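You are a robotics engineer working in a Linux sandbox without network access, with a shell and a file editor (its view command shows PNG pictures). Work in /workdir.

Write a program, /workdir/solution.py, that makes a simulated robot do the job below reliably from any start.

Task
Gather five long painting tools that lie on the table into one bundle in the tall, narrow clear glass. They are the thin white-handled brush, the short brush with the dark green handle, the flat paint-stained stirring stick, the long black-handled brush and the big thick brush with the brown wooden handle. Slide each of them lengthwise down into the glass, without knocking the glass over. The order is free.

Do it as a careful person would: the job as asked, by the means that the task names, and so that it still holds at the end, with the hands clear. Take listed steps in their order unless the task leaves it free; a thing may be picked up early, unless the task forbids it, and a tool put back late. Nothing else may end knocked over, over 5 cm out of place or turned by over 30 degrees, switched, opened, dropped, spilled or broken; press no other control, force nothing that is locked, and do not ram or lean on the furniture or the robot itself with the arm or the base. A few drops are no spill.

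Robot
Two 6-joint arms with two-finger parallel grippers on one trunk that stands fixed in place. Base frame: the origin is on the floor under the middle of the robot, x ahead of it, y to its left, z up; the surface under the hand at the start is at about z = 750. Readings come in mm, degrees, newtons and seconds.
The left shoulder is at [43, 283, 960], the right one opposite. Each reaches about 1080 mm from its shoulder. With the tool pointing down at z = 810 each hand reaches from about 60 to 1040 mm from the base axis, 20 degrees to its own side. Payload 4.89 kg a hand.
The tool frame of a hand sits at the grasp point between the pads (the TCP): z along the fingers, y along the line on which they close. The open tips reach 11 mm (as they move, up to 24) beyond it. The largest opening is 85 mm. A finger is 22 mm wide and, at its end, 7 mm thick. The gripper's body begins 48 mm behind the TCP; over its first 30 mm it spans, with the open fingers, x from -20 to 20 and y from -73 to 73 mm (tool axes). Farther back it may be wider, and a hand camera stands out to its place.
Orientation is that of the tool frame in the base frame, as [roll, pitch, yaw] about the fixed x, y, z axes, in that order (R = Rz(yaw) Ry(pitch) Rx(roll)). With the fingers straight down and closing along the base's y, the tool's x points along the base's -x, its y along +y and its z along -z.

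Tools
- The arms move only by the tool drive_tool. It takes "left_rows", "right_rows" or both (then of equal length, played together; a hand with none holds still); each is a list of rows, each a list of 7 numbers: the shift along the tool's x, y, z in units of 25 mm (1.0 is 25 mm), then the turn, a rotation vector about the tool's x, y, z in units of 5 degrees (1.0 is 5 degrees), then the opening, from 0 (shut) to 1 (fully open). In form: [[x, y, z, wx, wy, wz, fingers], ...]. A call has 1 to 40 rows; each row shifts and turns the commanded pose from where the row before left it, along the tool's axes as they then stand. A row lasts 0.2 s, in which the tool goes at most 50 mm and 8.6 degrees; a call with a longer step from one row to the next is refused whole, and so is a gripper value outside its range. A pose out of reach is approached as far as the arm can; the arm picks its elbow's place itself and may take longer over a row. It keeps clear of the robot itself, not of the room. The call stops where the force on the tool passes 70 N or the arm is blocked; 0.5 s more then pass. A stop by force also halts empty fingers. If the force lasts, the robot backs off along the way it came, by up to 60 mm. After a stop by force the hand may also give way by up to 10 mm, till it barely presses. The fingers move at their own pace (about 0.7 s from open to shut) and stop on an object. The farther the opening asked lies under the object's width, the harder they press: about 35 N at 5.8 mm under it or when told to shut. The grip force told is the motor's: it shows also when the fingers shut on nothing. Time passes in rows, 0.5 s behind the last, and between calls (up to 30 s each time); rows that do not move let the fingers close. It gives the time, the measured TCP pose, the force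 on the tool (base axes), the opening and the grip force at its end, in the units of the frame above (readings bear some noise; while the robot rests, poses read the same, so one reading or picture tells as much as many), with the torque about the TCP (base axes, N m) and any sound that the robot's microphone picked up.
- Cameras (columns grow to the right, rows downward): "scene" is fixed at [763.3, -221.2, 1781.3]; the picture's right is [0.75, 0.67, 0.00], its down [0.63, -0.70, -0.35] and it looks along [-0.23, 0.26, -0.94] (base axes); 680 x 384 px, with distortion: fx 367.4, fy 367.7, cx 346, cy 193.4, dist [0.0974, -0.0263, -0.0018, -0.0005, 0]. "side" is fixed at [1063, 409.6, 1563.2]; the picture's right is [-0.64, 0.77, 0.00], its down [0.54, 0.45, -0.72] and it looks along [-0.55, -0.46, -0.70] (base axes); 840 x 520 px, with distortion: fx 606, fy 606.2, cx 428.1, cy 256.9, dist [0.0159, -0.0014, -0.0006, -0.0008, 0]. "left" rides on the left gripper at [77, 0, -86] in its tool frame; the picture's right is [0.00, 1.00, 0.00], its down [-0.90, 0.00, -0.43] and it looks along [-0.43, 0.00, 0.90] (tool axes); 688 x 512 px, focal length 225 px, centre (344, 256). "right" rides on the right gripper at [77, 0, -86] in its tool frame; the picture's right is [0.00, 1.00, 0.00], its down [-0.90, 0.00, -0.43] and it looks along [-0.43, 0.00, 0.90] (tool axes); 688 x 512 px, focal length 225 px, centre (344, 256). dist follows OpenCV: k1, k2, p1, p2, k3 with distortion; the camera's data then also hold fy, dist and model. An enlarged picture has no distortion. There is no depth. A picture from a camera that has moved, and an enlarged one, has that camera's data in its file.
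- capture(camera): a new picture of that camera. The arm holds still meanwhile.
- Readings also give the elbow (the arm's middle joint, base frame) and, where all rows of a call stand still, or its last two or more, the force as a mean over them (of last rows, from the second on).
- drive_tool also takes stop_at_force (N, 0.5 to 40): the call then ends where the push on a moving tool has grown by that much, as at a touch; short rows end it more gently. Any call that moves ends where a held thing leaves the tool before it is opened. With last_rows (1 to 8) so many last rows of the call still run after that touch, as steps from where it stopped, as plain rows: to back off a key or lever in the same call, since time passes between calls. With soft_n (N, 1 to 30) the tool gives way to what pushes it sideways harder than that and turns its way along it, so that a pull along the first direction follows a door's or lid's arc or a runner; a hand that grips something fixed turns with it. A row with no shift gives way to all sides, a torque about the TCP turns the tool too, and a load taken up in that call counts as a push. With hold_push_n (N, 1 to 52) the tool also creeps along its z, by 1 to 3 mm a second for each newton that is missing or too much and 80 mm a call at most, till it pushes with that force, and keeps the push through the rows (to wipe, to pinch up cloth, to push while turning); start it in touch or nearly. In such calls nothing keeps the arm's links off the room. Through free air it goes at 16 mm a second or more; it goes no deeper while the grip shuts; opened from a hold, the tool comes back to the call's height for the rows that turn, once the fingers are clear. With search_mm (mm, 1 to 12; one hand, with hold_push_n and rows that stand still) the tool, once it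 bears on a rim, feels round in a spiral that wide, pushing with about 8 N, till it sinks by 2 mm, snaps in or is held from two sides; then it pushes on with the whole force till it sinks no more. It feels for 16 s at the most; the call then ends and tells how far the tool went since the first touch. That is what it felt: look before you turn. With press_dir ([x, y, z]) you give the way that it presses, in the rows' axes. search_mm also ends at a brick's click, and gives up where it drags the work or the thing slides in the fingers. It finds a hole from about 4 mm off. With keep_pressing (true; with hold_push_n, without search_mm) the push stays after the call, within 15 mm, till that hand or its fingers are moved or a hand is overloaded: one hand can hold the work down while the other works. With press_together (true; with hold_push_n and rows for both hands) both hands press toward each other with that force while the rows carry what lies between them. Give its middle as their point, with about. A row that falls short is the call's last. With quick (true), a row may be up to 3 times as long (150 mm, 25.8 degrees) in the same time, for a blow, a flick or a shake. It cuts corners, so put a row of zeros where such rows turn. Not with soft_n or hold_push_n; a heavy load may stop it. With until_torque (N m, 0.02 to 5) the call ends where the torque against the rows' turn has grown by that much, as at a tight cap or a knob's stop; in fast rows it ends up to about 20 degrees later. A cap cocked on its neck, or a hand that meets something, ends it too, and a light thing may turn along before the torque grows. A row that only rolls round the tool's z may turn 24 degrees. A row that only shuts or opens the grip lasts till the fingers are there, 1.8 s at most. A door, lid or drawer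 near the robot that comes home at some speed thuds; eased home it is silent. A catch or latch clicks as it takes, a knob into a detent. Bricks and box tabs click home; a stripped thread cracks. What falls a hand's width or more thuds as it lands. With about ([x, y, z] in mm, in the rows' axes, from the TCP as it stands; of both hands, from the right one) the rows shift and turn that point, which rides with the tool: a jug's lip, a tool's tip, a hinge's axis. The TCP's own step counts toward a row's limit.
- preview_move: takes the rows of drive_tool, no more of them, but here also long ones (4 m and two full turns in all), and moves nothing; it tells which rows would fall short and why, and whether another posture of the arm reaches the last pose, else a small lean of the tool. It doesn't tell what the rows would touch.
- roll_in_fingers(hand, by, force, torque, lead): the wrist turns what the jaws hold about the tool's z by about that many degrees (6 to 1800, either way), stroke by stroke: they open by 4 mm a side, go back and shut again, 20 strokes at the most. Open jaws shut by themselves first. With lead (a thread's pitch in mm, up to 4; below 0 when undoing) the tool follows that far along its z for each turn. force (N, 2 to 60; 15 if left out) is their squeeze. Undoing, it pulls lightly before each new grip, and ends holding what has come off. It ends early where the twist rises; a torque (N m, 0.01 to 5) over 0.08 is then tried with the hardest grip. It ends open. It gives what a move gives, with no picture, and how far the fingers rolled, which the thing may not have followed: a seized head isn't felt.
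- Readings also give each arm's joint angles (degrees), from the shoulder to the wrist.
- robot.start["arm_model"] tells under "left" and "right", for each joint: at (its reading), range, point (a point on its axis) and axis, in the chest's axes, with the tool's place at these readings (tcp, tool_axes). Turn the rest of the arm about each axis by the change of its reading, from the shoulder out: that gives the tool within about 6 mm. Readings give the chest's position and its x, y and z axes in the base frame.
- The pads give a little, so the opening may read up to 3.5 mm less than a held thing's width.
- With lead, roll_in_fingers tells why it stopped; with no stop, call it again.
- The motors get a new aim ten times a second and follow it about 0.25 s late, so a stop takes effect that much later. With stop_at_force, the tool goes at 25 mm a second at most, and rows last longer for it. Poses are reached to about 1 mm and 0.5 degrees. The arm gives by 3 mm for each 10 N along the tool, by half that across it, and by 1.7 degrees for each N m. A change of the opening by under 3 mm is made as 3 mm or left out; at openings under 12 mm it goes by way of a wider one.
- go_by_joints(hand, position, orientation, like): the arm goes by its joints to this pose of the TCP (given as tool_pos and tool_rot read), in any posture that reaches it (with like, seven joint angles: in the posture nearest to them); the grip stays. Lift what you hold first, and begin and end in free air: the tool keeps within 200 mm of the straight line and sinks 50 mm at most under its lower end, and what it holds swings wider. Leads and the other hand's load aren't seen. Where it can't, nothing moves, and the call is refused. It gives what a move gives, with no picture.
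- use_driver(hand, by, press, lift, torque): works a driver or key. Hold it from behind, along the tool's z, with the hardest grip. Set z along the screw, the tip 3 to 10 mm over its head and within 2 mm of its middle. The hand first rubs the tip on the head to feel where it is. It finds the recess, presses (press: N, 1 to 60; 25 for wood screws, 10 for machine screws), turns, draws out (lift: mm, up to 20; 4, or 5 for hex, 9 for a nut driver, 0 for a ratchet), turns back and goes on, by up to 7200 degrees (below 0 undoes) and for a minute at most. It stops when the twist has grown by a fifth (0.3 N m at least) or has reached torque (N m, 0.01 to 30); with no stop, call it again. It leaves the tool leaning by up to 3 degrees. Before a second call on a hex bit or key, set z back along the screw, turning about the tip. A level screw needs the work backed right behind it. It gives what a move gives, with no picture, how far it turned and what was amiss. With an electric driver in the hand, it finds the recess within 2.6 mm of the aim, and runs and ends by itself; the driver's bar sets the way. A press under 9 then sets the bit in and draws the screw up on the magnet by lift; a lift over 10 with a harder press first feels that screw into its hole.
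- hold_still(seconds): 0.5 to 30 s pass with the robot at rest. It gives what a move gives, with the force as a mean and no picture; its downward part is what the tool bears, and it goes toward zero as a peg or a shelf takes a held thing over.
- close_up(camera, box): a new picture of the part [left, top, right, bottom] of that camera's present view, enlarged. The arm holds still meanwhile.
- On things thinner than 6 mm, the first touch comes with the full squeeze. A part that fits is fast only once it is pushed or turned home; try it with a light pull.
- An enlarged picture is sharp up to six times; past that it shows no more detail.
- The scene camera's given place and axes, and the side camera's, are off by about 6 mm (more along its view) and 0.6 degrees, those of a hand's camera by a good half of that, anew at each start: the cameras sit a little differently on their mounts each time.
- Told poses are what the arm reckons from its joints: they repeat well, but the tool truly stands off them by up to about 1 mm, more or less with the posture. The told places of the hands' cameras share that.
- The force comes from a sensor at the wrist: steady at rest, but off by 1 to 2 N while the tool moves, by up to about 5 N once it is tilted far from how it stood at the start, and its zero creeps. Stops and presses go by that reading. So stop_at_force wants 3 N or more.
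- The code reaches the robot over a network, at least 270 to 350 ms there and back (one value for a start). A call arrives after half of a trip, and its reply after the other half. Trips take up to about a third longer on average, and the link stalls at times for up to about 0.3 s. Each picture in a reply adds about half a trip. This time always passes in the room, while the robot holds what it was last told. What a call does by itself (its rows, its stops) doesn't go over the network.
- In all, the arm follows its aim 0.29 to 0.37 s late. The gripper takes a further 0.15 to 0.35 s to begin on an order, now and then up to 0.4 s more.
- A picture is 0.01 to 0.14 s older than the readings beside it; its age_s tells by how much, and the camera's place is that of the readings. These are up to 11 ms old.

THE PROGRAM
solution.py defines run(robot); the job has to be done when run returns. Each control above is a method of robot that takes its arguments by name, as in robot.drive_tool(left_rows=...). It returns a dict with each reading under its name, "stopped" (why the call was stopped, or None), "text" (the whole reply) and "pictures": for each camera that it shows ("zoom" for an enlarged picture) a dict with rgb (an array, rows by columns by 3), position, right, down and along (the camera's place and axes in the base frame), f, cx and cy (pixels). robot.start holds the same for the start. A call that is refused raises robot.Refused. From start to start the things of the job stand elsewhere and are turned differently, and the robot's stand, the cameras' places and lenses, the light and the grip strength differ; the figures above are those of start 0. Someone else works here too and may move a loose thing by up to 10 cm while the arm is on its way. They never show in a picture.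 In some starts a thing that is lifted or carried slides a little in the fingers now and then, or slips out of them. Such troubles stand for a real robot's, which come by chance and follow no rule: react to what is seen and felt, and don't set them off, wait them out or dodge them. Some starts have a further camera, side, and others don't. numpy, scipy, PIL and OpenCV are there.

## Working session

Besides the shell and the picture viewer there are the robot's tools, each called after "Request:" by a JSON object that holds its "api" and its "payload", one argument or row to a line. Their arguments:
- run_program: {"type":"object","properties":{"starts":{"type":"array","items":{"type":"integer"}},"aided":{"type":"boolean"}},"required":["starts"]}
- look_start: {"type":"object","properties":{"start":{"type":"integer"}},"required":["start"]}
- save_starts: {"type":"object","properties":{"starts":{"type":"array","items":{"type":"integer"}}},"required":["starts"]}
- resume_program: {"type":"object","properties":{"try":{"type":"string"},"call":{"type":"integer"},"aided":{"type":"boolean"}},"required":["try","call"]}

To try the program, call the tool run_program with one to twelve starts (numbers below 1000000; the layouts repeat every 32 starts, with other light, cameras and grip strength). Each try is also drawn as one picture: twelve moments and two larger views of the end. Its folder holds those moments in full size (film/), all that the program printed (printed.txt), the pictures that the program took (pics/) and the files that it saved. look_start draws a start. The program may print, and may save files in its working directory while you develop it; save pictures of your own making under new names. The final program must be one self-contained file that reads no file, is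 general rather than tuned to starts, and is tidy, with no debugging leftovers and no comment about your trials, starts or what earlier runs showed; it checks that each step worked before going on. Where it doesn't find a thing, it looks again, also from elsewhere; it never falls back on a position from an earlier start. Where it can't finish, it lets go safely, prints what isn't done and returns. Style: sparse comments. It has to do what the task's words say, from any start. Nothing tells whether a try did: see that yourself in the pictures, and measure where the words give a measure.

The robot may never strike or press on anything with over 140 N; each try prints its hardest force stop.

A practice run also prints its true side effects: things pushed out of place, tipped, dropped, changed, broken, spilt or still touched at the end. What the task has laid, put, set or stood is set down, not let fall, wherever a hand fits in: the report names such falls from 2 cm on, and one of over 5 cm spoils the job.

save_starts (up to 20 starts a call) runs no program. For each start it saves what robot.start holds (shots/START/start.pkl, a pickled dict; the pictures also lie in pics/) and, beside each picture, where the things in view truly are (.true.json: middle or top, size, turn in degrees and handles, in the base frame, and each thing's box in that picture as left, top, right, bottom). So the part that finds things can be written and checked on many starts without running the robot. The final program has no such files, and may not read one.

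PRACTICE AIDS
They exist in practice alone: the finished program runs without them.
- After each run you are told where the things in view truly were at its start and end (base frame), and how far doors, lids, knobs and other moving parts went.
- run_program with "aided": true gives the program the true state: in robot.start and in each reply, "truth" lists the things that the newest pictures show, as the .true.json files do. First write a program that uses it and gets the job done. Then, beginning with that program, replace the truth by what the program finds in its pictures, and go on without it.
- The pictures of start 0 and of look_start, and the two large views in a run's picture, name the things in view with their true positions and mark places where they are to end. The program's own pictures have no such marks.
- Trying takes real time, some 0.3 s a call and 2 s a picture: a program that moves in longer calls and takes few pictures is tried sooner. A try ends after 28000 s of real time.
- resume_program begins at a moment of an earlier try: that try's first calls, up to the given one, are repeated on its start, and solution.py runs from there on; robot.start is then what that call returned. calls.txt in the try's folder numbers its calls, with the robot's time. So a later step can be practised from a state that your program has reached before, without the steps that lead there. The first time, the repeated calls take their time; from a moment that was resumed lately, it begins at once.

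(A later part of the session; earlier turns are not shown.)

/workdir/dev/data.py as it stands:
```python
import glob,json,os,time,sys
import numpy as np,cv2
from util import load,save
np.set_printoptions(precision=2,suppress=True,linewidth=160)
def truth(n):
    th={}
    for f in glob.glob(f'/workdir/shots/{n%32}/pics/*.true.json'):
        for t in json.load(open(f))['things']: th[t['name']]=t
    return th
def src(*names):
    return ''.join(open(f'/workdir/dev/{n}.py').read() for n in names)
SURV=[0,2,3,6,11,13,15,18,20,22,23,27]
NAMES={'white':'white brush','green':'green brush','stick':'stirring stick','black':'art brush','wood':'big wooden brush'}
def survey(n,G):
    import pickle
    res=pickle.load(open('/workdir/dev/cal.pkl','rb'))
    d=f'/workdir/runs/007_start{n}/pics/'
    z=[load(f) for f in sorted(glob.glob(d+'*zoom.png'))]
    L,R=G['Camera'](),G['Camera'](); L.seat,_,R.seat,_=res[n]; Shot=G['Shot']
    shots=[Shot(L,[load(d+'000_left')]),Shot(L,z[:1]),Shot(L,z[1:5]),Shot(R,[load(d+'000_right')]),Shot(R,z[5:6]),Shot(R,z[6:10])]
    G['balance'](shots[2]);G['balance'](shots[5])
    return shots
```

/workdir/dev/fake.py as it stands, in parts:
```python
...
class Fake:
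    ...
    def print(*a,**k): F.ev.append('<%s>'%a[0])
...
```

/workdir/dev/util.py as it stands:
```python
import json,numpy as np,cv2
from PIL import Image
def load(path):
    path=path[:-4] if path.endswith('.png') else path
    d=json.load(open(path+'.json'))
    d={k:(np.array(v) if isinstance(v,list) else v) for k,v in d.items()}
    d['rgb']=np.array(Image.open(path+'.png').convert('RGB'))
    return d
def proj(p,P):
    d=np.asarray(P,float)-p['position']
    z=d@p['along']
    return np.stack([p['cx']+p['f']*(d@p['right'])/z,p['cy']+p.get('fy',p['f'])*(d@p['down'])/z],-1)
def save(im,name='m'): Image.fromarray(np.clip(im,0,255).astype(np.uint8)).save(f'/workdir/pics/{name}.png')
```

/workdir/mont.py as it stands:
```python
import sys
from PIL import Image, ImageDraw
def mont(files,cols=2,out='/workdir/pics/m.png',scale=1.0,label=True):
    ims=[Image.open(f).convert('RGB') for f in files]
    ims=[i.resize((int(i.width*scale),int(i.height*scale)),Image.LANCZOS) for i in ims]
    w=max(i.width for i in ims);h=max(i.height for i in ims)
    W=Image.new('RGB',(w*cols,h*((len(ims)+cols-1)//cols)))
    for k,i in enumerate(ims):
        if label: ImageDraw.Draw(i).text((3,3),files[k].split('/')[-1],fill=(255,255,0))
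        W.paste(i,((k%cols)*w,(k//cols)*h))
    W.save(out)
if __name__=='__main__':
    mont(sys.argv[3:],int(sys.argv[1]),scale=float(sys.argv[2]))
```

```bash
cd /workdir/runs; for w in slipped missed 'been moved' 'Not done\|Stopped' 'All five'; do echo "$w: $(cat 021_*/printed.txt 022_*/printed.txt 028_*/printed.txt | grep -c "$w") events in $(grep -l "$w" 021_*/printed.txt 022_*/printed.txt 028_*/printed.txt | wc -l) tries"; done
python /workdir/mont.py 5 0.38 $(for d in 028_*; do python - "$d" <<'EOF'
import glob,sys,json
Z=sorted(glob.glob(sys.argv[1]+'/pics/*_zoom.png'))
fs=[json.load(open(z[:-4]+'.json'))['f'] for z in Z]
i=len(Z)-1
if len(set(round(f) for f in fs[-8:]))==1: i-=8
print(Z[i])
EOF
done)
cd /workdir/dev; cat > t_m.py <<'EOF'
from data import *
G={}; exec(src('p0_head','p1_view','p2_find'),G)
for d,i in (('022_start1686',4),('028_start1917',4),('028_start1992',1)):
    k=G['KINDS'][i]; P=[(z,load(z)) for z in sorted(glob.glob(f'/workdir/runs/{d}/pics/*_zoom.png'))]
    P=[(z,p) for z,p in P if p['position'][2]<1030]
    for z,p in (P[-3:] if i==4 else P[1:3]):
        s=G['Shot'](G['Camera'](),[p]); G['balance'](s)
        r=G['find_lying'](k,[s],G['Plane'](G['at_height'](p['position'],750+k.height),(300,300),1))
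        if r.score>.36: print(d,z[-12:],'%.2f'%r.score,(r.foot+k.length/2*r.axis).round(),round(G['bearing'](r.axis)))
EOF
python t_m.py; md5sum ../solution.py old/final_v1.py; tail -12 ../solution.py
```

```text
slipped: 17 events in 8 tries
missed: 4 events in 4 tries
been moved: 2 events in 2 tries
Not done\|Stopped: 0 events in 0 tries
All five: 32 events in 32 tries
022_start1686 191_zoom.png 0.52 [683.  40. 756.] 92
022_start1686 215_zoom.png 0.47 [764.  34. 756.] 90
028_start1917 153_zoom.png 0.47 [841.  99. 756.] 105
028_start1917 177_zoom.png 0.55 [819.  28. 756.] 100
028_start1992 060_zoom.png 0.52 [322.  67. 753.] -174
028_start1992 085_zoom.png 0.52 [383.  32. 753.] -173
dbdc1fe73483962d224f459964ddf96e  ../solution.py
dbdc1fe73483962d224f459964ddf96e  old/final_v1.py
            self.travel(arm, PARKED)


def run(robot):
    job = Job(robot)
    for step in (job.gather_all, job.withdraw):
        try:
            step()
        except (Trouble, robot.Refused) as error:
            print(f"Stopped: {error}.")
    missing = [kind.name for kind in KINDS if kind not in job.scene.gathered or not job.glass_stands]
    print(f"Not done: {', '.join(missing)}." if missing else "All five tools stand in the glass.")
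```

View /workdir/pics/m.png

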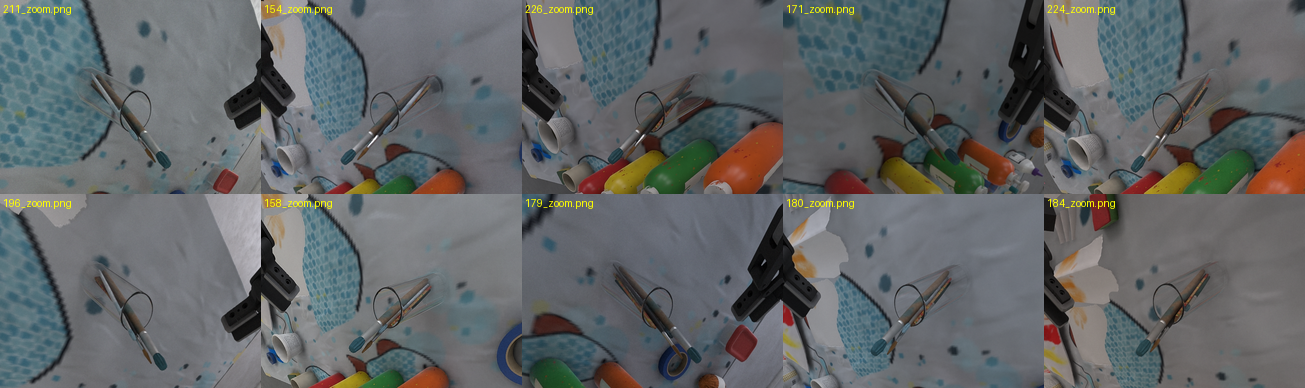

